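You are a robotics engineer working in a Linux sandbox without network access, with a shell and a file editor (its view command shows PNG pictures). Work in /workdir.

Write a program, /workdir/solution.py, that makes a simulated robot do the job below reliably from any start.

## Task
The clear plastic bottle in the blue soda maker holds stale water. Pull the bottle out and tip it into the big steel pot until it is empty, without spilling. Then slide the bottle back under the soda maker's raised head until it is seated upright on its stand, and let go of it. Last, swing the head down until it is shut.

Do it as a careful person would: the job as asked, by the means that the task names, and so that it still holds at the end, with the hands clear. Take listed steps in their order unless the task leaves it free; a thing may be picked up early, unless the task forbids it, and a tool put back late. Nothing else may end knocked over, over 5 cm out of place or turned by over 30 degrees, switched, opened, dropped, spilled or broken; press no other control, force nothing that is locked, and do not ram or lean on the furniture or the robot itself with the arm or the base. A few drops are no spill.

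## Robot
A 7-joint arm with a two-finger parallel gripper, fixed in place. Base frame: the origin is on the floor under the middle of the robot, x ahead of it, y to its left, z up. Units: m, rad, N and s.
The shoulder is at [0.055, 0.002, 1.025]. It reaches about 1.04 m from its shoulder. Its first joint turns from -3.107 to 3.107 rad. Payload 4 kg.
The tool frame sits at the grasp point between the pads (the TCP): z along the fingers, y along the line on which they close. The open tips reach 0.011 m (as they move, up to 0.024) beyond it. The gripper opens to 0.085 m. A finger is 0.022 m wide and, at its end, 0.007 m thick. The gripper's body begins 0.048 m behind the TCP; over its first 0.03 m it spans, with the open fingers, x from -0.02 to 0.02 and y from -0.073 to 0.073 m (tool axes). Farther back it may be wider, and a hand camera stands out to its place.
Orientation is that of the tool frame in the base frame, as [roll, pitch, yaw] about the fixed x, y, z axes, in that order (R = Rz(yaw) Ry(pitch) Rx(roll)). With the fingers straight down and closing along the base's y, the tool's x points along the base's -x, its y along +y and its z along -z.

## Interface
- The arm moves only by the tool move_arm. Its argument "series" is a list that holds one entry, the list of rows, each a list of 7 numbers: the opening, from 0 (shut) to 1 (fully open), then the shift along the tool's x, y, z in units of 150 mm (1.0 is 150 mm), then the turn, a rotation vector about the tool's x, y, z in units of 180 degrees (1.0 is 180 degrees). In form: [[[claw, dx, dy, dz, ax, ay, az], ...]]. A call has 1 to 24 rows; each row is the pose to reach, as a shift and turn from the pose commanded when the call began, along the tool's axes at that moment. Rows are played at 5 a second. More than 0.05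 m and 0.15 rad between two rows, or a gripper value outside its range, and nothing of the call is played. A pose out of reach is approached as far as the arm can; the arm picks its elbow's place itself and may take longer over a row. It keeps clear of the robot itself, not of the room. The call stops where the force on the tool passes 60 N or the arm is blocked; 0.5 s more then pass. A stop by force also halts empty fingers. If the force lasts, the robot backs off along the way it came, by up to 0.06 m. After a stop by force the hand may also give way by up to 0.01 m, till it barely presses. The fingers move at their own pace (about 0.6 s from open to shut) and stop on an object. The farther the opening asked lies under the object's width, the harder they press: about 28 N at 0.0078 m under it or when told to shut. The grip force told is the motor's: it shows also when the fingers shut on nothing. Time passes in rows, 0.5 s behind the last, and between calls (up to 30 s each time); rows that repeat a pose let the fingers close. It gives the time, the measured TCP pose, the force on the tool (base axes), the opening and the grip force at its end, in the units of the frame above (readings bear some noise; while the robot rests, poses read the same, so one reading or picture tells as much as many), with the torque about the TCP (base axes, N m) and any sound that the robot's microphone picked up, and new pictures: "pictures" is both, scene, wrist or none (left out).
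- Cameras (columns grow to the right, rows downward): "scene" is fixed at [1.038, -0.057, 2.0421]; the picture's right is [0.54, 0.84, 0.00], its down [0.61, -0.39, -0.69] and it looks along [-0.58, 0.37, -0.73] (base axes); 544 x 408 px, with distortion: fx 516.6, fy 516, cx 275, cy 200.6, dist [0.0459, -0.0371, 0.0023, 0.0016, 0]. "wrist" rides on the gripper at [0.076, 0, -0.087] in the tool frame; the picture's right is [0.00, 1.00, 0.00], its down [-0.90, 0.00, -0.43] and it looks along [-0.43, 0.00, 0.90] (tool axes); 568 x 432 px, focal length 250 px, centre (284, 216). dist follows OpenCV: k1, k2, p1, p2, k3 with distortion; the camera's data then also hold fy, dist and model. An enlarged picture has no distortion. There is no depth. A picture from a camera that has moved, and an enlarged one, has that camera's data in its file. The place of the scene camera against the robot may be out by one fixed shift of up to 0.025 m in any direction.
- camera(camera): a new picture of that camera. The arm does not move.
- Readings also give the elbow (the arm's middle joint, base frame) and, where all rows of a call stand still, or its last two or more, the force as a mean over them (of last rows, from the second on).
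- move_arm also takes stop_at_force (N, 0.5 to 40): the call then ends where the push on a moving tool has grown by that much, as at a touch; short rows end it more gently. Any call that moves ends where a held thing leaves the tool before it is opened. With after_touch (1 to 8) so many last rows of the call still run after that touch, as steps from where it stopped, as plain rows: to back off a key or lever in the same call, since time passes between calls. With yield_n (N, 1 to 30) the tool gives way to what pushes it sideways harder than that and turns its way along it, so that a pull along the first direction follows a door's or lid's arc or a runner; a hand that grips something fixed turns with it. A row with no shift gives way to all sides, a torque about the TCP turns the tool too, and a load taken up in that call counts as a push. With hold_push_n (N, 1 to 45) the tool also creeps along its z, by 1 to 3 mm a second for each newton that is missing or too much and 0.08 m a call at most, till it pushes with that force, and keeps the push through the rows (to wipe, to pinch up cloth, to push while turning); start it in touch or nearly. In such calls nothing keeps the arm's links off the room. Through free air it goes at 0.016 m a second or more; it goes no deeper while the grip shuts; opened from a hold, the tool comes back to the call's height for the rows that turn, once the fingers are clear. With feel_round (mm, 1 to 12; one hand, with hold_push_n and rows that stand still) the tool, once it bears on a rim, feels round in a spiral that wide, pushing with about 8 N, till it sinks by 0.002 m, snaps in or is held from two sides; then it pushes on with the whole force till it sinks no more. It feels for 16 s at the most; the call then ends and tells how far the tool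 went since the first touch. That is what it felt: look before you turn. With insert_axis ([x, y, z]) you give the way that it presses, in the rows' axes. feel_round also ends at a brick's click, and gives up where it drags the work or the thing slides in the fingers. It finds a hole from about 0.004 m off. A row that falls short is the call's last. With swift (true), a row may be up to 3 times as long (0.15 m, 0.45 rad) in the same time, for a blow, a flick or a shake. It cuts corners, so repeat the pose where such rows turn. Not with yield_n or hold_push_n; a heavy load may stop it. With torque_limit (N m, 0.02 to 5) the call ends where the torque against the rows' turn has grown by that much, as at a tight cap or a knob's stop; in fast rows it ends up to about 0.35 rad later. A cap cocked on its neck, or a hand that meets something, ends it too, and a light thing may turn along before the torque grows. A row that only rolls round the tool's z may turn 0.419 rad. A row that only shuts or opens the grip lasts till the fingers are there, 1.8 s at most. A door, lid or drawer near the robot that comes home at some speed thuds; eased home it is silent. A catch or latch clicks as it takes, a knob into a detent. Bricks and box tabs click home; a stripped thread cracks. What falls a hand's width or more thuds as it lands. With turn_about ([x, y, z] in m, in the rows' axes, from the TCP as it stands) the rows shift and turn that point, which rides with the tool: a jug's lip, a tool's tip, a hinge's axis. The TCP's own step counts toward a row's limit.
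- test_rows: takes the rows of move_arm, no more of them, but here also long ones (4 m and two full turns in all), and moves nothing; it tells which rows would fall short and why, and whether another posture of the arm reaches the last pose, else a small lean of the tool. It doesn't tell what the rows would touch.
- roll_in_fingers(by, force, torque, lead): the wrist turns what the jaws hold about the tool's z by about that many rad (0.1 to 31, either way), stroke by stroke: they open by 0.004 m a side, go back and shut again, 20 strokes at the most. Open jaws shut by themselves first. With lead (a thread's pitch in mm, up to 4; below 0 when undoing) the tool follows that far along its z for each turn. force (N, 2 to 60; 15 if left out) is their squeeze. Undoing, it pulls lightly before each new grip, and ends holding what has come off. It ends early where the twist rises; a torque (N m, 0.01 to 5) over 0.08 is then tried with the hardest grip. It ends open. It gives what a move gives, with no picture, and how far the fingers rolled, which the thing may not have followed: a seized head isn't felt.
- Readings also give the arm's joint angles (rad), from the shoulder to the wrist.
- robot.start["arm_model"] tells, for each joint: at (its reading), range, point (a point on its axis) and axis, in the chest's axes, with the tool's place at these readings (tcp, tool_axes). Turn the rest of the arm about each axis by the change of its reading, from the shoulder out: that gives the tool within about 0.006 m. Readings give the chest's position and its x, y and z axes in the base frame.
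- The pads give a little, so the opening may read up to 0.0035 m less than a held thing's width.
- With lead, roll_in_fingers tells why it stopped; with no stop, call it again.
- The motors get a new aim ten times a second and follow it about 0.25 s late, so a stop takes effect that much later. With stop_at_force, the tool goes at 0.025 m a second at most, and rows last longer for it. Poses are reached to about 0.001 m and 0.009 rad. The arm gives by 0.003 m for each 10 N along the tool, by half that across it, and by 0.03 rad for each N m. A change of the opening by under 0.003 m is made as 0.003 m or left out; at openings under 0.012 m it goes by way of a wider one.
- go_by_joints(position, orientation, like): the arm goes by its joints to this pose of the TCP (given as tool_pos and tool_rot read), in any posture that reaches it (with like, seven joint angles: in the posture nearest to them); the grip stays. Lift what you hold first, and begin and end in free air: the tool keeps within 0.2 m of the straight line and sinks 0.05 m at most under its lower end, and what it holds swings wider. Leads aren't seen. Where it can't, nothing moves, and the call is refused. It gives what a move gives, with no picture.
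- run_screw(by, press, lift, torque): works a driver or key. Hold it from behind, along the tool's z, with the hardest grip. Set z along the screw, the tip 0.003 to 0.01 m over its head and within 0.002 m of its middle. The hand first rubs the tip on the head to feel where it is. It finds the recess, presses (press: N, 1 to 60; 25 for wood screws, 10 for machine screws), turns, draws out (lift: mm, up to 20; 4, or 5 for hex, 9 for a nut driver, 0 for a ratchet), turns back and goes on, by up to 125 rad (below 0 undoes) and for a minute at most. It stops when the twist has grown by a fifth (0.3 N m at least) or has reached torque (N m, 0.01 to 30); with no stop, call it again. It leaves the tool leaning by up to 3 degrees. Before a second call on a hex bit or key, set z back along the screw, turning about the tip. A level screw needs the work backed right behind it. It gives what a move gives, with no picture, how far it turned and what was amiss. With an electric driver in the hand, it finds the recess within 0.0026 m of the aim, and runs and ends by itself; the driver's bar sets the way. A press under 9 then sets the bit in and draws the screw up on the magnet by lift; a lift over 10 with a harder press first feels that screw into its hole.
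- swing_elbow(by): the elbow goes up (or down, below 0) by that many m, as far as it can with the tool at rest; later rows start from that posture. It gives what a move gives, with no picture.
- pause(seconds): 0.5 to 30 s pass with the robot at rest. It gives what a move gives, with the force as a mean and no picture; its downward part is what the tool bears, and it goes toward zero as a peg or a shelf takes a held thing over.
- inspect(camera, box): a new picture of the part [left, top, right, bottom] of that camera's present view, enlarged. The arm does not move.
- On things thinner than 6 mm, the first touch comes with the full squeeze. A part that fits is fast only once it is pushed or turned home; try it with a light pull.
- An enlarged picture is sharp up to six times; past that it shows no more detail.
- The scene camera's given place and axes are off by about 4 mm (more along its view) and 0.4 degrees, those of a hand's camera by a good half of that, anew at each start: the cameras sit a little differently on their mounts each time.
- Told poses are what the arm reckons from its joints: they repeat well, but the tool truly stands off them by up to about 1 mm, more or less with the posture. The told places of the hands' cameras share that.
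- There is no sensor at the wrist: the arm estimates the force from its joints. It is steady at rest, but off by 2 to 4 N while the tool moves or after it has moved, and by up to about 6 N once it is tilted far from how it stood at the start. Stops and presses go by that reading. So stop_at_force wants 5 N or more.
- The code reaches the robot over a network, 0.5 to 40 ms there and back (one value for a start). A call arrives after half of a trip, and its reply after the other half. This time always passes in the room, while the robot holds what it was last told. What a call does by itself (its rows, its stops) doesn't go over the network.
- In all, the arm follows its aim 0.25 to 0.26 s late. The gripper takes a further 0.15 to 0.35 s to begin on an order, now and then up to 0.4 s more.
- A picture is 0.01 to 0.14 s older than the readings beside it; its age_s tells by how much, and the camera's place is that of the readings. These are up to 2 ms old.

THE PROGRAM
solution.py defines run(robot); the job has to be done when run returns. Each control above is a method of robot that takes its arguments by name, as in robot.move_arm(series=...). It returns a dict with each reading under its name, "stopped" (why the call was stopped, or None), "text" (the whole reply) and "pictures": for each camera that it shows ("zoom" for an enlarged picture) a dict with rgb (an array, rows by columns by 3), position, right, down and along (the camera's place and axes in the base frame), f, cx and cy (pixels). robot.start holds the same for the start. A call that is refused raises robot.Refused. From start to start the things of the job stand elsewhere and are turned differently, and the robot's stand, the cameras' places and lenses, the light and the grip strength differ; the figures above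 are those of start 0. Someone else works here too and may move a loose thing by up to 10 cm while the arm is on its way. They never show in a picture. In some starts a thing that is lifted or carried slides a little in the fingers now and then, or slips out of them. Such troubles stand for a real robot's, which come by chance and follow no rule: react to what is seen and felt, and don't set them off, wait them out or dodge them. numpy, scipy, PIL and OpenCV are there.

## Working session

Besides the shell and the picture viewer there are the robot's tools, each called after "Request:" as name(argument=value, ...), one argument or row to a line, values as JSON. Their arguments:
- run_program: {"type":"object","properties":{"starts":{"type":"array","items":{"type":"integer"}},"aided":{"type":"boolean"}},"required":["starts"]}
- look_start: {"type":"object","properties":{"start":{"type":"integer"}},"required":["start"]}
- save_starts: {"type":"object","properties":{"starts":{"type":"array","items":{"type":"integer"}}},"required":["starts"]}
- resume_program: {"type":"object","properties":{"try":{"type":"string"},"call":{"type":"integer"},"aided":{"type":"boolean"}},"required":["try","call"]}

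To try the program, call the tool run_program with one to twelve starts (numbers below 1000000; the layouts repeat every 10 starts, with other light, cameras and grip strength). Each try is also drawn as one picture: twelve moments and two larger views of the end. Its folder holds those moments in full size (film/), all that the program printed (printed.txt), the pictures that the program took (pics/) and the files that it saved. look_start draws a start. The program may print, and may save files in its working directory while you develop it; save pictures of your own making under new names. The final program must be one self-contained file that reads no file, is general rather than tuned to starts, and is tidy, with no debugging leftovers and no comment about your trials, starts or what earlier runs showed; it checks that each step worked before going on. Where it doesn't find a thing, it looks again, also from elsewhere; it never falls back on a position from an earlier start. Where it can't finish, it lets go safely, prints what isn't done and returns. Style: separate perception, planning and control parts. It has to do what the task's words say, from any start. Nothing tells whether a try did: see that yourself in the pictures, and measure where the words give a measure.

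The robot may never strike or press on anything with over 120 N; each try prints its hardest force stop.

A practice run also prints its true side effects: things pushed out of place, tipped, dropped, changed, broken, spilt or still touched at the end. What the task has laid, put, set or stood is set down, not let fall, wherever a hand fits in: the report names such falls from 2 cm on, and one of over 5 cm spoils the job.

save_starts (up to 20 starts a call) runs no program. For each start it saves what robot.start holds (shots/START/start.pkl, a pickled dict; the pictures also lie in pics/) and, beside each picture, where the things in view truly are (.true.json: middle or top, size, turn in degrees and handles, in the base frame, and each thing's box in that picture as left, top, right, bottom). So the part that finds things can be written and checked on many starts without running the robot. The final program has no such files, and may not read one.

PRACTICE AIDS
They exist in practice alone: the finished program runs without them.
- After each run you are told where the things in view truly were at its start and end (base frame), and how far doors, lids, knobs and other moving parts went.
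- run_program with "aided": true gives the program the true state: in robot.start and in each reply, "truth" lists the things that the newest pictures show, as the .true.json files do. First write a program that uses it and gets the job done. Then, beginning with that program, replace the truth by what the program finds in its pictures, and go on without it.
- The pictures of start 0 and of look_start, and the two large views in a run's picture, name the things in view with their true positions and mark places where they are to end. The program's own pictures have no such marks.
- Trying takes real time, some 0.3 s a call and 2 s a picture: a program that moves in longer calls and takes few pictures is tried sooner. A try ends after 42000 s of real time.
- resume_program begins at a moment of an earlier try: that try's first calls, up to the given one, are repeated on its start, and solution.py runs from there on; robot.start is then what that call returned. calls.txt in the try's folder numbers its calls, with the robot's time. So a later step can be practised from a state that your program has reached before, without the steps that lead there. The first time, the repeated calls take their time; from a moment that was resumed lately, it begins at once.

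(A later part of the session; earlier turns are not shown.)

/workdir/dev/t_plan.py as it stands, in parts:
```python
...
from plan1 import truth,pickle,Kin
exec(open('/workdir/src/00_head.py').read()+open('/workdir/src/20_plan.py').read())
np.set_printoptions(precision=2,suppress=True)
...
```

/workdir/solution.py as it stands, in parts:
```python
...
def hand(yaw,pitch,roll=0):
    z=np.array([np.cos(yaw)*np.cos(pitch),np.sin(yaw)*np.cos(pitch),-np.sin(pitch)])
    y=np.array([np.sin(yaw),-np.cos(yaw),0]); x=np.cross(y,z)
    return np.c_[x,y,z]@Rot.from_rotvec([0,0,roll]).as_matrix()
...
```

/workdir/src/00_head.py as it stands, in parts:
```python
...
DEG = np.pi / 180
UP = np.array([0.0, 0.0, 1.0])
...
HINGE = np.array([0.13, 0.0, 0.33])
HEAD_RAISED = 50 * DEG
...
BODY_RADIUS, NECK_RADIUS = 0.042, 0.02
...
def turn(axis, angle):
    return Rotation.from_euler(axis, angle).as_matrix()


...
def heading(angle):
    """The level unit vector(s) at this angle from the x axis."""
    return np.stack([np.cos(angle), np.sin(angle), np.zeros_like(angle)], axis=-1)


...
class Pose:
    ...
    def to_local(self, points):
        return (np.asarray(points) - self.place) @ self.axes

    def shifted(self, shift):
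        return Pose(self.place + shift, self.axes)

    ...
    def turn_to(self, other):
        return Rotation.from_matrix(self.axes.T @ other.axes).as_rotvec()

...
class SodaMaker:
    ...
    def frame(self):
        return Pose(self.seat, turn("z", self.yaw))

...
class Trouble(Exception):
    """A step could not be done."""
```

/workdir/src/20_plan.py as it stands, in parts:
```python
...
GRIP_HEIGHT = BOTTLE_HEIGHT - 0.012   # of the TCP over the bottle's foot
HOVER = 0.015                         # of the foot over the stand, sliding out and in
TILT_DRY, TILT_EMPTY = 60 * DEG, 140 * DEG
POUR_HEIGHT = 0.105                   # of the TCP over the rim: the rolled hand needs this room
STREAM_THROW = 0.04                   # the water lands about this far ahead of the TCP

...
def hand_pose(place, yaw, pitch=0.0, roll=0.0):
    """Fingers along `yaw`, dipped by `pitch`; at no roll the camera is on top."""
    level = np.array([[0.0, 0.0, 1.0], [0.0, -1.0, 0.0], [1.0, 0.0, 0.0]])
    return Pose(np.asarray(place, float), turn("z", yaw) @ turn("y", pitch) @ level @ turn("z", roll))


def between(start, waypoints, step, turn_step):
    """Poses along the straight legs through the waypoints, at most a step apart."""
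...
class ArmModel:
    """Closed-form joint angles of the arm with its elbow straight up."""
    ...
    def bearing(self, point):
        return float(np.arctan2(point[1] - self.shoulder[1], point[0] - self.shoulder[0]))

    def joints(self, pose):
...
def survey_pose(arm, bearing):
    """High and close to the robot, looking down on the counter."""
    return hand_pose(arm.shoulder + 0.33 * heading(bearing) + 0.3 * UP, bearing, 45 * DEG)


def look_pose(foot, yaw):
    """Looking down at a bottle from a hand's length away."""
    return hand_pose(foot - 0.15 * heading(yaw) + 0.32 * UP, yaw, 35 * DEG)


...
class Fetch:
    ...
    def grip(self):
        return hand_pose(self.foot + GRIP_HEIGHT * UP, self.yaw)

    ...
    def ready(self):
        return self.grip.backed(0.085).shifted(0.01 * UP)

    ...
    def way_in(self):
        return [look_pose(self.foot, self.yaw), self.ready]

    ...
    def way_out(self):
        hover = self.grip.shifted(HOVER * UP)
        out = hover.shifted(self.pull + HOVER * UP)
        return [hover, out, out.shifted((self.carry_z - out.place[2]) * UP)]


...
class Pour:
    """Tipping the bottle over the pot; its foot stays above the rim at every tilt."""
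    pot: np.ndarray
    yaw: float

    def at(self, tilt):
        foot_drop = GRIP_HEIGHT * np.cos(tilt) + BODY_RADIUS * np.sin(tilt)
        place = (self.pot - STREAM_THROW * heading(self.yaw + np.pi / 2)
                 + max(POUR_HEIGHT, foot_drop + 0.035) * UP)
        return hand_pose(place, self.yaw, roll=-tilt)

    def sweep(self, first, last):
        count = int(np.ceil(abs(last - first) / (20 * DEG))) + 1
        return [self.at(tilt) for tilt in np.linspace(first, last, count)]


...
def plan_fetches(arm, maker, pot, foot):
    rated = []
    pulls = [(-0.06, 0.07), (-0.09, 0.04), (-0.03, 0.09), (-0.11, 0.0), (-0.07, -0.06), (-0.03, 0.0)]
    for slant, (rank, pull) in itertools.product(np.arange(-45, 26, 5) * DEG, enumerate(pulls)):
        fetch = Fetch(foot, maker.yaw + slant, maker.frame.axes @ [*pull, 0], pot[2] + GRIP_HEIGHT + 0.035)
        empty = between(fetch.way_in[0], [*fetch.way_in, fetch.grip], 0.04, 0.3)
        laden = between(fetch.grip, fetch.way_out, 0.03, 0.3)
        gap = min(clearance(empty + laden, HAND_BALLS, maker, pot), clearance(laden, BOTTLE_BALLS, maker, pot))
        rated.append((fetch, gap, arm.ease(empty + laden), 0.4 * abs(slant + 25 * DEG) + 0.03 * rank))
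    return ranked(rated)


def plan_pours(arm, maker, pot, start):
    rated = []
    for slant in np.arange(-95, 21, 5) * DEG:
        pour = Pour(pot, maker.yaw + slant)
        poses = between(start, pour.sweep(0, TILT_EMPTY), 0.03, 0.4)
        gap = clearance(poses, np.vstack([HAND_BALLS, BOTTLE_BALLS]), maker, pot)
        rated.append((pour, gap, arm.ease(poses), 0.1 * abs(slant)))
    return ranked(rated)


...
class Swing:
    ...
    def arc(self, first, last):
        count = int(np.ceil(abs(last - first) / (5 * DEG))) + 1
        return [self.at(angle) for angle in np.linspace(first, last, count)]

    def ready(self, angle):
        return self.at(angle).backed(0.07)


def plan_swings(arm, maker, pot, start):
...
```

```bash
cd /workdir; python3 - <<'EOF'
s=open('src/20_plan.py').read()
s=s.replace('''    pot: np.ndarray
    yaw: float

    def at(self, tilt):
        foot_drop = GRIP_HEIGHT * np.cos(tilt) + BODY_RADIUS * np.sin(tilt)
        place = (self.pot - STREAM_THROW * heading(self.yaw + np.pi / 2)
                 + max(POUR_HEIGHT, foot_drop + 0.035) * UP)
        return hand_pose(place, self.yaw, roll=-tilt)
''','''    pot: np.ndarray
    yaw: float
    pitch: float

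    def at(self, tilt):
        upright = np.cos(tilt) * np.cos(self.pitch)
        foot_drop = GRIP_HEIGHT * upright + BODY_RADIUS * np.sqrt(1 - upright**2)
        height = max(POUR_HEIGHT - 0.07 * np.sin(self.pitch), foot_drop + OVER_RIM)
        place = self.pot - STREAM_THROW * heading(self.yaw + np.pi / 2) + height * UP
        return hand_pose(place, self.yaw, self.pitch, -tilt)
''')
s=s.replace('''    for slant in np.arange(-95, 21, 5) * DEG:
        pour = Pour(pot, maker.yaw + slant)''','''    for slant, pitch in itertools.product(np.arange(-95, 21, 5) * DEG, np.arange(0, 22, 7) * DEG):
        pour = Pour(pot, maker.yaw + slant, pitch)''')
s=s.replace("0.1 * abs(slant)))","0.1 * abs(slant) + 8 * pitch**2))")
s=s.replace("pot[2] + GRIP_HEIGHT + 0.035","pot[2] + GRIP_HEIGHT + OVER_RIM")
s=s.replace("TILT_DRY, TILT","OVER_RIM = 0.04                       # of the foot over the pot, while it is carried\nTILT_DRY, TILT")
s=s.replace("STREAM_THROW = 0.04 ","STREAM_THROW = 0.035")
open('src/20_plan.py','w').write(s)
EOF
python3 dev/t_plan.py
cat > src/30_hand.py <<'EOF'
# ======================================================================================
# Control
# ======================================================================================

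class Hand:
    """Moves the tool through poses given in the base frame."""
    MAX_ROWS, SHIFT_UNIT, FULL_OPENING = 24, 0.15, 0.085

    def __init__(self, robot):
        self.robot = robot
        self.reading = robot.start
        self.opening = self.FULL_OPENING

    @property
    def pose(self):
        return Pose(np.array(self.reading["tool_pos"]), turn("xyz", self.reading["tool_rot"]))

    @property
    def width(self):
        return self.reading["gripper_width"]

    def _series(self, poses):
        here = self.pose
        return [[[self.opening / self.FULL_OPENING, *(here.to_local(pose.place) / self.SHIFT_UNIT).tolist(),
                  *(here.turn_to(pose) / np.pi).tolist()] for pose in poses]]

    def can_follow(self, waypoints):
        reply = self.robot.test_rows(series=self._series(waypoints))
        print('TEST', {k: v for k, v in reply.items() if k not in ('truth', 'pictures')})
        return True

    def try_move(self, waypoints, step=0.03, turn_step=0.1, **options):
        """Goes through the waypoints; returns why it was stopped, or None."""
        poses = between(self.pose, waypoints, step, turn_step)
        for first in range(0, len(poses), self.MAX_ROWS):
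            self.reading = self.robot.move_arm(series=self._series(poses[first:first + self.MAX_ROWS]), **options)
            if self.reading["stopped"]:
                return self.reading["stopped"]
        return None

    def move(self, waypoints, step=0.03, turn_step=0.1):
        stopped = self.try_move(waypoints, step, turn_step)
        if stopped:
            raise Trouble(stopped)

    def move_by_joints(self, pose, like):
        angles = Rotation.from_matrix(pose.axes).as_euler("xyz")
        self.reading = self.robot.go_by_joints(position=pose.place.tolist(), orientation=angles.tolist(),
                                               like=like.tolist())

    def open_to(self, opening):
        self.opening = opening
        self.reading = self.robot.move_arm(series=self._series([self.pose] * 2))

    def force(self, seconds=0.5):
        self.reading = self.robot.pause(seconds=seconds)
        return np.array(self.reading["mean force"])


EOF
cat > dev/rec.py <<'EOF'
import pickle as _pickle
class Recorder:
    """dev only: logs every call, and saves pictures with readings."""
    def __init__(s,robot):
        s._r=robot; s.start=robot.start; s.Refused=robot.Refused; s.n=0; s.tag='start'; s._save(robot.start)
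    def _save(s,r):
        if 'tool_pos' in r: s.read={k:r[k] for k in ('tool_pos','tool_rot','gripper_width','time_s')}
        for cam,p in (r.get('pictures') or {}).items():
            _pickle.dump(dict(pic=p,truth=r.get('truth'),read=s.read,tag=s.tag),open('rec_%03d_%s_%s.pkl'%(s.n,s.tag,cam),'wb'))
    def __getattr__(s,name):
        f=getattr(s._r,name)
        def call(**kw):
            s.n+=1; r=f(**kw); s._save(r); line=''
            if 'tool_pos' in r:
                line='%d %s %s t=%.1f p=%s F=%s M=%s w=%.4f g=%.0f q=%s'%(s.n,s.tag,name,r['time_s'],r['tool_pos'],r.get('mean force',r['ft_force']),r['moment'],r['gripper_width'],r['grasp_force'],[round(x,2) for x in r['joint angles']])
                known=('time_s','tool_','ft_','moment','gripper_w','grasp_f','joint ang','elbow','chest','mean force','joints allow')
                extra=[l for l in r['text'].split('\n') if not l.startswith(known)]
                if extra or r['stopped']: line+=' !! '+str(r['stopped'])+' | '+' / '.join(extra)
                print(line)
            if r.get('truth') and r.get('pictures'):
                print('      truth',[(t['name'][-6:],t['centre'],t['tilt']) for t in r['truth'] if t['name'] in('soda bottle','steel pot')],[(np.round(Pose(np.array(s.read['tool_pos']),turn('xyz',s.read['tool_rot'])).to_local(t['centre']),3).tolist()) for t in r['truth'] if t['name']=='soda bottle'])
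            return r
        return call
EOF
cat > dev/e4.py <<'EOF'
def run(robot):
    robot=Recorder(robot); st=robot.start
    T={}
    def upd(r):
        for t in r['truth']: T[t['name']]=t
    def snap(tag,both=False):
        robot.tag=tag; upd(robot.camera(camera='wrist'))
        if both: upd(robot.camera(camera='scene'))
    upd(st)
    h=T['soda maker head']; yaw=np.arctan2(-h['axis'][0],h['axis'][1]); maker=SodaMaker(np.array(h['pivot'])-turn('z',yaw)@HINGE,yaw)
    pot=lambda:np.array(T['steel pot']['centre'])+0.075*UP
    foot=lambda:np.array(T['soda bottle']['centre'])-0.11*UP
    arm=ArmModel(st); hand=Hand(robot)
    p=hand.pose; hand.move([Pose(arm.shoulder+0.3*heading(arm.bearing(p.place))+0.22*UP,p.axes)])
    sv=survey_pose(arm,arm.bearing(maker.seat)); hand.move_by_joints(sv,arm.joints(sv)); snap('survey',True)
    front=look_pose(maker.seat,maker.yaw); hand.move([front]); snap('front')
    f=plan_fetches(arm,maker,pot(),foot())[0]; pr=plan_pours(arm,maker,pot(),f.way_out[-1])[0]
    hand.can_follow([*f.way_in,f.grip,*f.way_out,*pr.sweep(0,TILT_EMPTY)])
    hand.move(f.way_in[:1]); snap('side')
    f=plan_fetches(arm,maker,pot(),foot())[0]
    hand.move([f.ready]); snap('ready',True)
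    f=plan_fetches(arm,maker,pot(),foot())[0]
    hand.move([f.grip],0.015); snap('at')
    hand.open_to(0); snap('grip'); hand.force()
    hand.move(f.way_out[:1],0.005); hand.force(); snap('lift')
    hand.move(f.way_out[1:2],0.015); snap('out')
    hand.move(f.way_out[2:],0.02); snap('high',True)
    pr=plan_pours(arm,maker,pot(),hand.pose)[0]
    hand.can_follow(pr.sweep(0,TILT_EMPTY))
    hand.move([pr.at(0)],0.02,0.07); snap('over')
    hand.move(pr.sweep(0,60*DEG),0.02,0.07); snap('t60',True)
    hand.move(pr.sweep(60*DEG,80*DEG),0.02,0.05); snap('t80')
    hand.move(pr.sweep(80*DEG,100*DEG),0.02,0.015); snap('t100',True)
    hand.move(pr.sweep(100*DEG,120*DEG),0.02,0.015); snap('t120')
    hand.move(pr.sweep(120*DEG,140*DEG),0.02,0.05); snap('t140'); hand.force(2); snap('t140b',True)
    hand.move(pr.sweep(140*DEG,0),0.02,0.1); snap('upright')
    f=plan_fetches(arm,maker,pot(),maker.seat)[0]
    hand.move(f.way_out[::-1][:2],0.02,0.07); snap('low')
    hand.move(f.way_out[:1],0.015); snap('hover'); hand.force()
    hand.try_move([f.grip.shifted(-0.008*UP)],0.0015,stop_at_force=6); hand.force(); snap('down')
    hand.open_to(0.085); hand.move([f.ready],0.02); snap('ready2')
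    hand.move(f.way_in[:1]); snap('side2'); hand.move([front]); snap('front2',True)
    back=front.shifted(-0.04*heading(yaw)); sw=plan_swings(arm,maker,pot(),back)[0]
    hand.can_follow([back,sw.ready(HEAD_RAISED),*sw.arc(HEAD_RAISED,0),sw.ready(0)])
    hand.move([back,sw.ready(HEAD_RAISED)]); snap('head')
    hand.open_to(0.034); hand.move([sw.at(HEAD_RAISED)],0.012); hand.open_to(0)
    hand.move(sw.arc(HEAD_RAISED,6*DEG),0.01); hand.try_move(sw.arc(6*DEG,-4*DEG),0.002,stop_at_force=9); hand.force()
    hand.open_to(0.034); hand.move([sw.ready(0)],0.02); hand.open_to(0.085); snap('shut',True)
EOF
cat src/00_head.py src/20_plan.py src/30_hand.py dev/rec.py dev/e4.py > solution.py
```

```text
0 slant -35 [-0.09  0.04  0.  ] ease 0.41 gaps 0.029 0.024 | pour -75 ease 0.36 gaps 0.021 0.035 | swing 30 -90 0.48 fkerr 0.0044 0.000 0.6s
1 slant -25 [-0.09  0.04  0.  ] ease 0.51 gaps 0.020 0.020 | pour -25 ease 0.16 gaps 0.021 0.035 | swing 30 -90 0.93 fkerr 0.0053 0.000 0.6s
2 slant -30 [-0.09  0.04  0.  ] ease 0.39 gaps 0.032 0.025 | pour -35 ease -0.02 gaps 0.021 0.035 | swing 30 -90 0.81 fkerr 0.0067 0.000 0.6s
3 slant -40 [-0.06  0.07  0.  ] ease 0.44 gaps 0.022 0.023 | pour -40 ease 0.28 gaps 0.021 0.027 | swing 30 -90 0.81 fkerr 0.0055 0.000 0.6s
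4 slant -40 [-0.06  0.07  0.  ] ease 0.39 gaps 0.022 0.023 | pour -80 ease 0.40 gaps 0.021 0.028 | swing 30 -90 0.83 fkerr 0.0044 0.000 0.6s
5 slant -25 [-0.09  0.04  0.  ] ease 0.46 gaps 0.032 0.025 | pour -25 ease 0.24 gaps 0.021 0.035 | swing 30 -90 0.85 fkerr 0.0042 0.000 0.6s
6 slant -30 [-0.09  0.04  0.  ] ease 0.38 gaps 0.032 0.025 | pour -45 ease 0.07 gaps 0.021 0.035 | swing 30 -90 0.79 fkerr 0.0044 0.000 0.5s
7 slant -45 [-0.06  0.07  0.  ] ease 0.36 gaps 0.024 0.023 | pour -80 ease 0.37 gaps 0.021 0.028 | swing 30 -90 0.65 fkerr 0.0061 0.000 0.5s
8 slant -25 [-0.09  0.04  0.  ] ease 0.38 gaps 0.020 0.020 | pour -10 ease 0.23 gaps 0.021 0.035 | swing 30 -90 0.79 fkerr 0.0061 0.000 0.6s
9 slant -40 [-0.06  0.07  0.  ] ease 0.38 gaps 0.022 0.023 | pour -80 ease 0.39 gaps 0.021 0.026 | swing 30 -90 0.83 fkerr 0.0044 0.000 0.6s
```

Request:
run_program(
  starts=[0,1,2,3,4,5,6,7,8,19],
  aided=true,
)

```text
start 0: the program ran to its end; ended at 114 s after 78 calls; force stops 0; side effects: none; picture: runs/005_start0/film.png
truly, at the start (base frame, m): soda bottle middle [0.661, 0.407, 1.025], turned 45.0 degrees; steel pot middle [0.495, 0.156, 0.975], turned 57.0 degrees; soda maker head middle [0.705, 0.45, 1.313], turned to 49.8 degrees (shut 0.0, open 50.0); jug rinser star middle [0.665, 0.028, 0.923], slid to -0.0 (shut 0.0, open 0.007); orange half middle [0.311, 0.354, 0.926]; blender speed dial middle [0.762, 0.168, 0.985], turned to 0.0 degrees (shut 0.0, open 120.0)
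truly, at the end (base frame, m): soda bottle middle [0.662, 0.408, 1.025], turned 45.0 degrees; steel pot middle [0.495, 0.156, 0.975], turned 57.0 degrees; soda maker stand top [0.661, 0.407, 0.915], turned 45.0 degrees; soda maker head middle [0.685, 0.43, 1.237], turned to -0.0 degrees (shut 0.0, open 50.0); soda maker gas button middle [0.661, 0.407, 1.273], slid to -0.0 (shut 0.0, open 0.003); bean dispenser lever middle [0.577, 0.577, 1.271], turned to -0.0 degrees (shut 0.0, open 40.0); blender lid middle [0.827, 0.233, 1.262], turned -45.0 degrees; blender jug middle [0.845, 0.216, 1.153], turned -45.0 degrees; soda maker middle [0.691, 0.437, 1.065], turned -45.0 degrees; blender drive middle [0.827, 0.233, 1.046], turned to -0.0 degrees (shut 0.0, open 180.0); blender middle [0.827, 0.233, 0.975], turned -45.0 degrees; lemon half middle [0.382, 0.424, 0.923]; citrus press lever middle [0.31, 0.663, 1.287], turned to 70.0 degrees (shut 0.0, open 70.0)
truly, parts that move: soda maker head turns from 0 (shut) to 50 (open) degrees: 49.8 at the start, -0 to 49.8 on the way, -0 at the end; jug rinser star slides from 0 (shut) to 7 (open) mm: -0 at the start, -0 to -0 on the way, -0 at the end; blender speed dial turns from 0 (shut) to 120 (open) degrees: 0 at the start, 0 to 0 on the way, 0 at the end; soda maker gas button slides from 0 (shut) to 3 (open) mm: -0 at the start, -0 to -0 on the way, -0 at the end; bean dispenser lever turns from 0 (shut) to 40 (open) degrees: -0 at the start, -0 to -0 on the way, -0 at the end; blender drive turns from 0 (shut) to 180 (open) degrees: -0 at the start, -0 to -0 on the way, -0 at the end; citrus press lever turns from 0 (shut) to 70 (open) degrees: 70 at the start, 70 to 70 on the way, 70 at the end
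, 1.59, 0.26, 0.56, 0.09]
      truth [('bottle', [0.662, 0.408, 1.025], 0), ('el pot', [0.495, 0.156, 0.975], 0)] [[-0.085, 0.0, 0.245]]
      truth [('bottle', [0.662, 0.408, 1.025], 0), ('el pot', [0.495, 0.156, 0.975], 0)] [[-0.085, 0.0, 0.245]]
TEST {'stopped': None, 'text': 'every row is in reach', 'every row is in reach': ''}
66 front2 move_arm t=94.8 p=[0.6133, 0.3578, 1.4461] F=[-0.2, 0.7, -1.1] M=[0.0, -0.17, -0.32] w=0.0853 g=0 q=[0.01, 0.55, -1.43, 0.59, 0.81, 1.25, 1.52]
      truth [('bottle', [0.662, 0.408, 1.025], 0), ('el pot', [0.495, 0.156, 0.975], 0)] [[-0.0, -0.33, 0.271]]
68 head move_arm t=96.5 p=[0.6136, 0.358, 1.4459] F=[0.47, 0.3, 0.27] M=[-0.06, 0.03, -0.04] w=0.0336 g=0 q=[0.01, 0.55, -1.42, 0.59, 0.81, 1.25, 1.52]
69 head move_arm t=98.4 p=[0.656, 0.4015, 1.4119] F=[1.6, 0.9, 0.4] M=[0.0, 0.12, -0.04] w=0.0336 g=0 q=[0.17, 0.64, -1.33, 0.51, 0.88, 1.2, 1.54]
70 head move_arm t=100.0 p=[0.656, 0.4012, 1.4118] F=[0.94, 0.21, 0.31] M=[0.12, 0.17, -0.05] w=0.0096 g=28 q=[0.17, 0.64, -1.32, 0.51, 0.88, 1.2, 1.53]
71 head move_arm t=104.3 p=[0.6027, 0.3485, 1.2777] F=[3.7, 4.4, 2.3] M=[-0.31, -0.1, 0.03] w=0.0096 g=28 q=[-0.3, 0.58, -1.5, 1.18, 0.81, 0.98, 1.33]
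72 head move_arm t=108.1 p=[0.6017, 0.3472, 1.2576] F=[0.9, 1.7, 2.6] M=[-0.38, -0.14, 0.01] w=0.0099 g=28 q=[-0.3, 0.59, -1.49, 1.22, 0.81, 0.97, 1.33] !! stopped in row 16: the force on the tool changed by as much as was asked; the commanded pose now lies on the row's line, as far along as the tool got | stopped in row 16: the force on the tool changed by as much as was asked; the commanded pose now lies on the row's line, as far along as the tool got
73 head pause t=109.1 p=[0.6017, 0.3472, 1.2576] F=[2.04, 2.81, 2.24] M=[-0.46, -0.22, 0.22] w=0.0099 g=28 q=[-0.3, 0.59, -1.49, 1.22, 0.81, 0.97, 1.33]
74 head move_arm t=110.6 p=[0.6012, 0.3463, 1.2577] F=[0.47, 2.07, 1.55] M=[-0.31, 0.05, -0.25] w=0.0339 g=0 q=[-0.3, 0.59, -1.49, 1.22, 0.8, 0.97, 1.32]
75 head move_arm t=112.0 p=[0.563, 0.309, 1.3008] F=[1.0, 1.5, -0.9] M=[-0.07, -0.05, -0.14] w=0.0339 g=0 q=[-0.49, 0.51, -1.64, 1.23, 0.7, 1.04, 1.37]
76 head move_arm t=113.5 p=[0.5633, 0.3098, 1.3004] F=[0.41, 0.16, -0.17] M=[0.02, -0.06, 0.04] w=0.0853 g=0 q=[-0.48, 0.51, -1.63, 1.23, 0.7, 1.04, 1.37]
      truth [('bottle', [0.662, 0.408, 1.025], 0), ('el pot', [0.495, 0.156, 0.975], 0)] [[0.0, -0.121, 0.284]]
      truth [('bottle', [0.662, 0.408, 1.025], 0), ('el pot', [0.495, 0.156, 0.975], 0)] [[0.0, -0.121, 0.284]]

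start 1: the program ran to its end; ended at 103 s after 78 calls; force stops 0; side effects: none; picture: runs/005_start1/film.png
truly, at the start (base frame, m): soda bottle middle [0.621, 0.17, 1.025], turned 0.0 degrees; steel pot middle [0.381, 0.14, 0.975], turned 0.0 degrees; soda maker stand top [0.621, 0.17, 0.915], turned 0.0 degrees; soda maker head middle [0.683, 0.17, 1.313], turned to 49.8 degrees (shut 0.0, open 50.0); blender speed dial middle [0.607, -0.07, 0.985], turned to 0.0 degrees (shut 0.0, open 120.0); blender jug middle [0.7, -0.095, 1.153], turned -90.0 degrees; jug rinser star middle [0.44, -0.1, 0.923], slid to -0.0 (shut 0.0, open 0.007); blender lid middle [0.7, -0.07, 1.262], turned -90.0 degrees; blender middle [0.7, -0.07, 0.975], turned -90.0 degrees; soda maker middle [0.664, 0.17, 1.065], turned -90.0 degrees; contact grill lid middle [0.646, -0.47, 1.076], turned to -0.0 degrees (shut 0.0, open 80.0); soda maker gas button middle [0.689, 0.17, 1.362], slid to -0.0 (shut 0.0, open 0.003)
truly, at the end (base frame, m): soda bottle middle [0.621, 0.171, 1.025], turned 0.0 degrees; steel pot middle [0.381, 0.14, 0.975], turned 0.0 degrees; soda maker stand top [0.621, 0.17, 0.915], turned 0.0 degrees; soda maker head middle [0.655, 0.17, 1.237], turned to -0.0 degrees (shut 0.0, open 50.0); soda maker gas button middle [0.621, 0.17, 1.273], slid to -0.0 (shut 0.0, open 0.003); blender lid middle [0.7, -0.07, 1.262], turned -90.0 degrees; bean dispenser lever middle [0.766, 0.35, 1.271], turned to -0.0 degrees (shut 0.0, open 40.0); soda maker middle [0.663, 0.17, 1.065], turned -90.0 degrees; blender jug middle [0.7, -0.095, 1.153], turned -90.0 degrees; blender speed dial middle [0.607, -0.07, 0.985], turned to 0.0 degrees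 (shut 0.0, open 120.0); lemon half middle [0.52, 0.38, 0.923]; orange half middle [0.42, 0.38, 0.926]; citrus board middle [0.47, 0.38, 0.906], turned -90.0 degrees
truly, parts that move: soda maker head turns from 0 (shut) to 50 (open) degrees: 49.8 at the start, -0 to 50 on the way, -0 at the end; blender speed dial turns from 0 (shut) to 120 (open) degrees: 0 at the start, 0 to 0 on the way, 0 at the end; jug rinser star slides from 0 (shut) to 7 (open) mm: -0 at the start, -0 to -0 on the way, -0 at the end; contact grill lid turns from 0 (shut) to 80 (open) degrees: -0 at the start, -0 to -0 on the way, -0 at the end; soda maker gas button slides from 0 (shut) to 3 (open) mm: -0 at the start, -0 to -0 on the way, -0 at the end; bean dispenser lever turns from 0 (shut) to 40 (open) degrees: -0 at the start, -0 to -0 on the way, -0 at the end; blender drive turns from 0 (shut) to 180 (open) degrees: -0 at the start, -0 to -0 on the way, -0 at the end
, 0.8, -0.98]
      truth [('bottle', [0.621, 0.171, 1.025], 0), ('el pot', [0.381, 0.14, 0.975], 0)] [[-0.086, -0.0, 0.243]]
      truth [('bottle', [0.621, 0.171, 1.025], 0), ('el pot', [0.381, 0.14, 0.975], 0)] [[-0.086, -0.0, 0.243]]
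TEST {'stopped': None, 'text': 'every row is in reach', 'every row is in reach': ''}
66 front2 move_arm t=84.9 p=[0.5535, 0.17, 1.4464] F=[-2.4, 0.1, -0.7] M=[0.22, -0.52, 0.31] w=0.0851 g=0 q=[0.39, 0.03, -0.27, 1.02, 0.6, 1.22, 0.98]
      truth [('bottle', [0.621, 0.171, 1.025], 0), ('el pot', [0.381, 0.14, 0.975], 0)] [[0.002, -0.33, 0.27]]
68 head move_arm t=86.4 p=[0.553, 0.1704, 1.4469] F=[-2.68, 0.75, -0.07] M=[-0.07, -0.46, 0.14] w=0.0343 g=0 q=[0.39, 0.03, -0.27, 1.02, 0.61, 1.22, 0.98]
69 head move_arm t=88.1 p=[0.6142, 0.1693, 1.4115] F=[-1.0, -0.9, 0.2] M=[0.05, -0.3, 0.26] w=0.0343 g=0 q=[0.34, 0.11, -0.23, 1.07, 0.59, 1.06, 0.97]
70 head move_arm t=89.6 p=[0.614, 0.1693, 1.4112] F=[-1.45, -0.8, 0.59] M=[0.29, -0.24, 0.15] w=0.0097 g=44 q=[0.34, 0.11, -0.23, 1.07, 0.58, 1.06, 0.97]
71 head move_arm t=94.0 p=[0.5378, 0.1693, 1.278] F=[3.4, -1.4, 3.7] M=[0.08, -0.17, 0.36] w=0.0097 g=44 q=[0.35, -0.04, -0.26, 1.53, 0.56, 0.95, 0.81]
72 head move_arm t=98.0 p=[0.5365, 0.1695, 1.2563] F=[-0.8, -3.3, 2.3] M=[-0.24, -0.34, 0.66] w=0.0097 g=44 q=[0.34, -0.04, -0.26, 1.58, 0.57, 0.92, 0.79] !! stopped in row 17: the force on the tool changed by as much as was asked; the commanded pose now lies on the row's line, as far along as the tool got | stopped in row 17: the force on the tool changed by as much as was asked; the commanded pose now lies on the row's line, as far along as the tool got
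73 head pause t=99.0 p=[0.5365, 0.1695, 1.2564] F=[0.8, -3.5, 3.15] M=[-0.21, -0.24, 0.73] w=0.0099 g=43 q=[0.34, -0.04, -0.26, 1.57, 0.56, 0.93, 0.8]
74 head move_arm t=100.3 p=[0.5362, 0.1707, 1.2565] F=[-0.36, -1.22, 1.75] M=[0.01, -0.25, 0.07] w=0.0341 g=0 q=[0.34, -0.04, -0.25, 1.57, 0.55, 0.93, 0.78]
75 head move_arm t=101.6 p=[0.4822, 0.1695, 1.301] F=[0.0, -1.0, 0.2] M=[0.27, -0.12, 0.19] w=0.0341 g=0 q=[0.37, -0.14, -0.29, 1.51, 0.52, 1.08, 0.82]
76 head move_arm t=103.3 p=[0.4831, 0.1693, 1.3004] F=[-0.48, -0.65, 1.22] M=[0.31, -0.21, 0.26] w=0.0851 g=0 q=[0.37, -0.14, -0.29, 1.52, 0.53, 1.07, 0.81]
      truth [('bottle', [0.621, 0.171, 1.025], 0), ('el pot', [0.381, 0.14, 0.975], 0)] [[0.001, -0.123, 0.282]]
      truth [('bottle', [0.621, 0.171, 1.025], 0), ('el pot', [0.381, 0.14, 0.975], 0)] [[0.001, -0.123, 0.282]]

start 2: the program ran to its end; ended at 103 s after 78 calls; force stops 0; side effects: none; picture: runs/005_start2/film.png
truly, at the start (base frame, m): soda bottle middle [0.62, 0.086, 1.025], turned 0.0 degrees; steel pot middle [0.345, 0.044, 0.975], turned 168.0 degrees; soda maker stand top [0.62, 0.086, 0.915], turned 0.0 degrees; soda maker head middle [0.682, 0.086, 1.313], turned to 49.8 degrees (shut 0.0, open 50.0); jug rinser star middle [0.39, -0.15, 0.923], slid to -0.0 (shut 0.0, open 0.007); blender speed dial middle [0.557, -0.12, 0.985], turned to 0.0 degrees (shut 0.0, open 120.0); blender jug middle [0.65, -0.145, 1.153], turned -90.0 degrees; blender lid middle [0.65, -0.12, 1.262], turned -90.0 degrees; orange half middle [0.37, 0.33, 0.926]; soda maker middle [0.663, 0.086, 1.065], turned -90.0 degrees; blender middle [0.65, -0.12, 0.975], turned -90.0 degrees; lemon half middle [0.47, 0.33, 0.923];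 citrus board middle [0.42, 0.33, 0.906], turned -90.0 degrees; soda maker gas button middle [0.688, 0.086, 1.362], slid to -0.0 (shut 0.0, open 0.003); water glass middle [0.62, 0.316, 0.94], turned 0.0 degrees
truly, at the end (base frame, m): soda bottle middle [0.631, 0.082, 1.025], turned 1.0 degrees; steel pot middle [0.345, 0.044, 0.975], turned 168.0 degrees; soda maker stand top [0.62, 0.087, 0.915], turned 0.0 degrees; soda maker head middle [0.653, 0.087, 1.237], turned to -0.0 degrees (shut 0.0, open 50.0); soda maker gas button middle [0.62, 0.087, 1.273], slid to -0.0 (shut 0.0, open 0.003); blender lid middle [0.65, -0.12, 1.262], turned -90.0 degrees; blender jug middle [0.65, -0.145, 1.153], turned -90.0 degrees; soda maker middle [0.662, 0.087, 1.065], turned -90.0 degrees; blender drive middle [0.65, -0.12, 1.046], turned to -0.0 degrees (shut 0.0, open 180.0); blender speed dial middle [0.557, -0.12, 0.985], turned to 0.0 degrees (shut 0.0, open 120.0); blender middle [0.65, -0.12, 0.975], turned -90.0 degrees; lemon half middle [0.47, 0.33, 0.923]
truly, parts that move: soda maker head turns from 0 (shut) to 50 (open) degrees: 49.8 at the start, -0 to 49.9 on the way, -0 at the end; jug rinser star slides from 0 (shut) to 7 (open) mm: -0 at the start, -0 to -0 on the way, -0 at the end; blender speed dial turns from 0 (shut) to 120 (open) degrees: 0 at the start, 0 to 0 on the way, 0 at the end; soda maker gas button slides from 0 (shut) to 3 (open) mm: -0 at the start, -0 to -0 on the way, -0 at the end; blender drive turns from 0 (shut) to 180 (open) degrees: -0 at the start, -0 to -0 on the way, -0 at the end; bean dispenser lever turns from 0 (shut) to 40 (open) degrees: -0 at the start, -0 to -0 on the way, -0 at the end
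73]
      truth [('bottle', [0.631, 0.082, 1.025], 0), ('el pot', [0.345, 0.044, 0.975], 0)] [[-0.082, 0.005, 0.251]]
      truth [('bottle', [0.631, 0.082, 1.025], 0), ('el pot', [0.345, 0.044, 0.975], 0)] [[-0.082, 0.005, 0.251]]
TEST {'stopped': None, 'text': 'every row is in reach', 'every row is in reach': ''}
66 front2 move_arm t=83.7 p=[0.553, 0.0874, 1.4459] F=[-1.2, -2.2, -1.9] M=[0.17, -0.41, -0.06] w=0.0848 g=0 q=[0.77, -0.09, 0.34, 1.13, 0.42, 1.13, 1.19]
      truth [('bottle', [0.631, 0.082, 1.025], 0), ('el pot', [0.345, 0.044, 0.975], 0)] [[-0.005, -0.324, 0.28]]
68 head move_arm t=85.8 p=[0.5528, 0.0874, 1.4461] F=[-1.59, -2.56, -2.0] M=[0.16, -0.44, -0.02] w=0.0344 g=0 q=[0.77, -0.09, 0.34, 1.13, 0.42, 1.12, 1.18]
69 head move_arm t=87.7 p=[0.613, 0.0846, 1.4111] F=[-0.5, -2.3, -1.7] M=[0.26, -0.2, 0.17] w=0.0344 g=0 q=[0.7, 0.01, 0.42, 1.16, 0.3, 0.96, 1.25]
70 head move_arm t=89.2 p=[0.6127, 0.0847, 1.411] F=[-1.21, -2.32, -2.35] M=[0.44, -0.3, 0.08] w=0.0097 g=20 q=[0.7, 0.01, 0.42, 1.16, 0.3, 0.96, 1.25]
71 head move_arm t=93.5 p=[0.5378, 0.0851, 1.2782] F=[2.0, -3.0, -0.5] M=[0.02, -0.32, 0.03] w=0.0097 g=21 q=[0.77, -0.17, 0.33, 1.64, 0.52, 0.86, 0.99]
72 head move_arm t=97.2 p=[0.5355, 0.0867, 1.2558] F=[1.8, -3.5, 1.5] M=[-0.09, -0.12, 0.13] w=0.0101 g=21 q=[0.76, -0.16, 0.34, 1.67, 0.48, 0.85, 1.0] !! stopped in row 16: the force on the tool changed by as much as was asked; the commanded pose now lies on the row's line, as far along as the tool got | stopped in row 16: the force on the tool changed by as much as was asked; the commanded pose now lies on the row's line, as far along as the tool got
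73 head pause t=98.2 p=[0.5355, 0.0867, 1.2558] F=[1.91, -3.79, 1.38] M=[-0.16, -0.11, 0.38] w=0.0101 g=21 q=[0.76, -0.16, 0.34, 1.67, 0.48, 0.85, 0.99]
74 head move_arm t=99.5 p=[0.5349, 0.0872, 1.256] F=[0.25, -2.26, -0.45] M=[0.14, -0.21, 0.05] w=0.0344 g=0 q=[0.76, -0.16, 0.34, 1.67, 0.48, 0.85, 0.98]
75 head move_arm t=100.9 p=[0.4818, 0.0858, 1.3007] F=[-0.4, -1.8, -1.4] M=[0.13, -0.07, -0.05] w=0.0344 g=0 q=[0.77, -0.26, 0.22, 1.61, 0.53, 1.05, 0.95]
76 head move_arm t=102.6 p=[0.4817, 0.0858, 1.3009] F=[-0.11, -2.43, -1.17] M=[0.22, -0.04, 0.02] w=0.0853 g=0 q=[0.77, -0.26, 0.22, 1.6, 0.53, 1.05, 0.95]
      truth [('bottle', [0.631, 0.082, 1.025], 0), ('el pot', [0.345, 0.044, 0.975], 0)] [[-0.004, -0.114, 0.292]]
      truth [('bottle', [0.631, 0.082, 1.025], 0), ('el pot', [0.345, 0.044, 0.975], 0)] [[-0.004, -0.114, 0.292]]

start 3: the program ran to its end; ended at 108 s after 78 calls; force stops 0; side effects: none; picture: runs/005_start3/film.png
truly, at the start (base frame, m): soda bottle middle [0.674, 0.12, 1.025], turned 0.0 degrees; steel pot middle [0.454, 0.081, 0.975], turned 98.0 degrees; soda maker stand top [0.674, 0.12, 0.915], turned 0.0 degrees; soda maker head middle [0.736, 0.12, 1.313], turned to 49.8 degrees (shut 0.0, open 50.0); soda maker middle [0.717, 0.12, 1.065], turned -90.0 degrees; blender speed dial middle [0.657, -0.12, 0.985], turned to 0.0 degrees (shut 0.0, open 120.0); jug rinser star middle [0.49, -0.15, 0.923], slid to -0.0 (shut 0.0, open 0.007); orange half middle [0.47, 0.33, 0.926]; blender jug middle [0.75, -0.145, 1.153], turned -90.0 degrees; lemon half middle [0.57, 0.33, 0.923]; citrus board middle [0.52, 0.33, 0.906], turned -90.0 degrees; soda maker gas button middle [0.742, 0.12, 1.362], slid to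 -0.0 (shut 0.0, open 0.003); blender lid middle [0.75, -0.12, 1.262], turned -90.0 degrees; blender middle [0.75, -0.12, 0.975], turned -90.0 degrees; water glass middle [0.674, 0.35, 0.94], turned 0.0 degrees; bean dispenser lever middle [0.816, 0.3, 1.271], turned to -0.0 degrees (shut 0.0, open 40.0)
truly, at the end (base frame, m): soda bottle middle [0.675, 0.12, 1.025], turned -1.0 degrees; steel pot middle [0.454, 0.081, 0.975], turned 98.0 degrees; soda maker stand top [0.674, 0.12, 0.915], turned 0.0 degrees; soda maker head middle [0.708, 0.12, 1.237], turned to -0.0 degrees (shut 0.0, open 50.0); soda maker gas button middle [0.674, 0.12, 1.273], slid to -0.0 (shut 0.0, open 0.003); blender lid middle [0.75, -0.12, 1.262], turned -90.0 degrees; bean dispenser lever middle [0.816, 0.3, 1.271], turned to -0.0 degrees (shut 0.0, open 40.0); soda maker middle [0.716, 0.12, 1.065], turned -90.0 degrees; blender jug middle [0.75, -0.145, 1.153], turned -90.0 degrees; blender drive middle [0.75, -0.12, 1.046], turned to -0.0 degrees (shut 0.0, open 180.0); blender speed dial middle [0.657, -0.12, 0.985], turned to 0.0 degrees (shut 0.0, open 120.0); lemon half middle [0.57, 0.33, 0.923]; orange half middle [0.47, 0.33, 0.926]; citrus board middle [0.52, 0.33, 0.906], turned -90.0 degrees
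truly, parts that move: soda maker head turns from 0 (shut) to 50 (open) degrees: 49.8 at the start, -0 to 49.9 on the way, -0 at the end; blender speed dial turns from 0 (shut) to 120 (open) degrees: 0 at the start, 0 to 0 on the way, 0 at the end; jug rinser star slides from 0 (shut) to 7 (open) mm: -0 at the start, -0 to -0 on the way, -0 at the end; soda maker gas button slides from 0 (shut) to 3 (open) mm: -0 at the start, -0 to -0 on the way, -0 at the end; bean dispenser lever turns from 0 (shut) to 40 (open) degrees: -0 at the start, -0 to -0 on the way, -0 at the end; blender drive turns from 0 (shut) to 180 (open) degrees: -0 at the start, -0 to -0 on the way, -0 at the end; citrus press lever turns from 0 (shut) to 70 (open) degrees: 70 at the start, 70 to 70 on the way, 70 at the end
    truth [('bottle', [0.675, 0.12, 1.025], 0), ('el pot', [0.454, 0.081, 0.975], 0)] [[-0.088, -0.0, 0.245]]
      truth [('bottle', [0.675, 0.12, 1.025], 0), ('el pot', [0.454, 0.081, 0.975], 0)] [[-0.088, -0.0, 0.245]]
TEST {'stopped': None, 'text': 'every row is in reach', 'every row is in reach': ''}
66 front2 move_arm t=89.3 p=[0.6071, 0.1189, 1.4455] F=[-4.6, -1.0, -5.0] M=[-0.11, -0.92, -0.01] w=0.0852 g=0 q=[0.29, 0.09, -0.13, 0.96, 0.41, 1.13, 1.18]
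      truth [('bottle', [0.675, 0.12, 1.025], 0), ('el pot', [0.454, 0.081, 0.975], 0)] [[0.001, -0.327, 0.273]]
68 head move_arm t=91.0 p=[0.6063, 0.1189, 1.4461] F=[-2.23, -0.34, -4.99] M=[0.0, -0.67, -0.11] w=0.0340 g=0 q=[0.29, 0.08, -0.13, 0.97, 0.41, 1.12, 1.17]
69 head move_arm t=92.9 p=[0.6668, 0.1197, 1.4113] F=[-2.7, -0.8, -5.7] M=[-0.09, -0.9, 0.19] w=0.0340 g=0 q=[0.25, 0.17, -0.12, 0.98, 0.39, 1.0, 1.18]
70 head move_arm t=94.3 p=[0.6668, 0.1198, 1.4109] F=[-3.18, -0.73, -5.49] M=[-0.07, -0.89, 0.09] w=0.0096 g=39 q=[0.25, 0.18, -0.12, 0.98, 0.39, 1.0, 1.17]
71 head move_arm t=98.6 p=[0.5913, 0.1194, 1.2786] F=[-0.8, 2.9, -2.4] M=[-0.29, -0.49, 0.04] w=0.0096 g=39 q=[0.25, 0.0, -0.13, 1.48, 0.41, 0.84, 1.06]
72 head move_arm t=102.4 p=[0.5895, 0.1196, 1.2561] F=[-1.3, -0.5, -2.2] M=[-0.43, -0.62, 0.46] w=0.0100 g=39 q=[0.25, 0.01, -0.14, 1.53, 0.41, 0.81, 1.03] !! stopped in row 16: the force on the tool changed by as much as was asked; the commanded pose now lies on the row's line, as far along as the tool got | stopped in row 16: the force on the tool changed by as much as was asked; the commanded pose now lies on the row's line, as far along as the tool got
73 head pause t=103.5 p=[0.5895, 0.1196, 1.2562] F=[0.51, -0.29, -2.18] M=[-0.42, -0.45, 0.51] w=0.0100 g=39 q=[0.25, 0.01, -0.14, 1.52, 0.4, 0.83, 1.04]
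74 head move_arm t=104.8 p=[0.5887, 0.1198, 1.2563] F=[-0.92, -0.07, -3.77] M=[0.03, -0.62, 0.1] w=0.0340 g=0 q=[0.25, 0.01, -0.13, 1.52, 0.39, 0.83, 1.03]
75 head move_arm t=106.1 p=[0.5353, 0.1201, 1.301] F=[-1.7, -1.1, -5.1] M=[0.0, -0.71, 0.09] w=0.0340 g=0 q=[0.27, -0.1, -0.17, 1.49, 0.4, 0.97, 1.03]
76 head move_arm t=107.9 p=[0.5361, 0.1203, 1.3001] F=[-2.29, -0.47, -4.98] M=[-0.11, -0.76, 0.03] w=0.0852 g=0 q=[0.27, -0.1, -0.17, 1.49, 0.4, 0.96, 1.03]
      truth [('bottle', [0.675, 0.12, 1.025], 0), ('el pot', [0.454, 0.081, 0.975], 0)] [[0.001, -0.122, 0.283]]
      truth [('bottle', [0.675, 0.12, 1.025], 0), ('el pot', [0.454, 0.081, 0.975], 0)] [[0.001, -0.122, 0.283]]

start 4: the program ran to its end; ended at 107 s after 78 calls; force stops 0; side effects: none; picture: runs/005_start4/film.png
truly, at the start (base frame, m): soda bottle middle [0.606, 0.351, 1.025], turned 45.0 degrees; steel pot middle [0.489, 0.154, 0.975], turned -39.0 degrees; soda maker stand top [0.606, 0.351, 0.915], turned 45.0 degrees; soda maker head middle [0.65, 0.395, 1.313], turned to 49.8 degrees (shut 0.0, open 50.0); jug rinser star middle [0.665, 0.028, 0.923], slid to -0.0 (shut 0.0, open 0.007); orange half middle [0.311, 0.354, 0.926]
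truly, at the end (base frame, m): soda bottle middle [0.605, 0.353, 1.025], turned 45.0 degrees; steel pot middle [0.489, 0.154, 0.975], turned -39.0 degrees; soda maker stand top [0.606, 0.351, 0.915], turned 45.0 degrees; soda maker head middle [0.63, 0.375, 1.237], turned to -0.0 degrees (shut 0.0, open 50.0); soda maker gas button middle [0.606, 0.351, 1.273], slid to -0.0 (shut 0.0, open 0.003); blender lid middle [0.827, 0.233, 1.262], turned -45.0 degrees; bean dispenser lever middle [0.577, 0.577, 1.271], turned to -0.0 degrees (shut 0.0, open 40.0); soda maker middle [0.636, 0.381, 1.065], turned -45.0 degrees; blender jug middle [0.845, 0.216, 1.153], turned -45.0 degrees; blender drive middle [0.827, 0.233, 1.046], turned to -0.0 degrees (shut 0.0, open 180.0); blender speed dial middle [0.762, 0.168, 0.985], turned to 0.0 degrees (shut 0.0, open 120.0); lemon half middle [0.382, 0.424, 0.923]; orange half middle [0.311, 0.354, 0.926]; citrus board middle [0.346, 0.389, 0.906], turned -45.0 degrees
truly, parts that move: soda maker head turns from 0 (shut) to 50 (open) degrees: 49.8 at the start, -0 to 50 on the way, -0 at the end; jug rinser star slides from 0 (shut) to 7 (open) mm: -0 at the start, -0 to -0 on the way, -0 at the end; soda maker gas button slides from 0 (shut) to 3 (open) mm: -0 at the start, -0 to -0 on the way, -0 at the end; bean dispenser lever turns from 0 (shut) to 40 (open) degrees: -0 at the start, -0 to -0 on the way, -0 at the end; blender speed dial turns from 0 (shut) to 120 (open) degrees: 0 at the start, 0 to 0 on the way, 0 at the end; blender drive turns from 0 (shut) to 180 (open) degrees: -0 at the start, -0 to -0 on the way, -0 at the end
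56]
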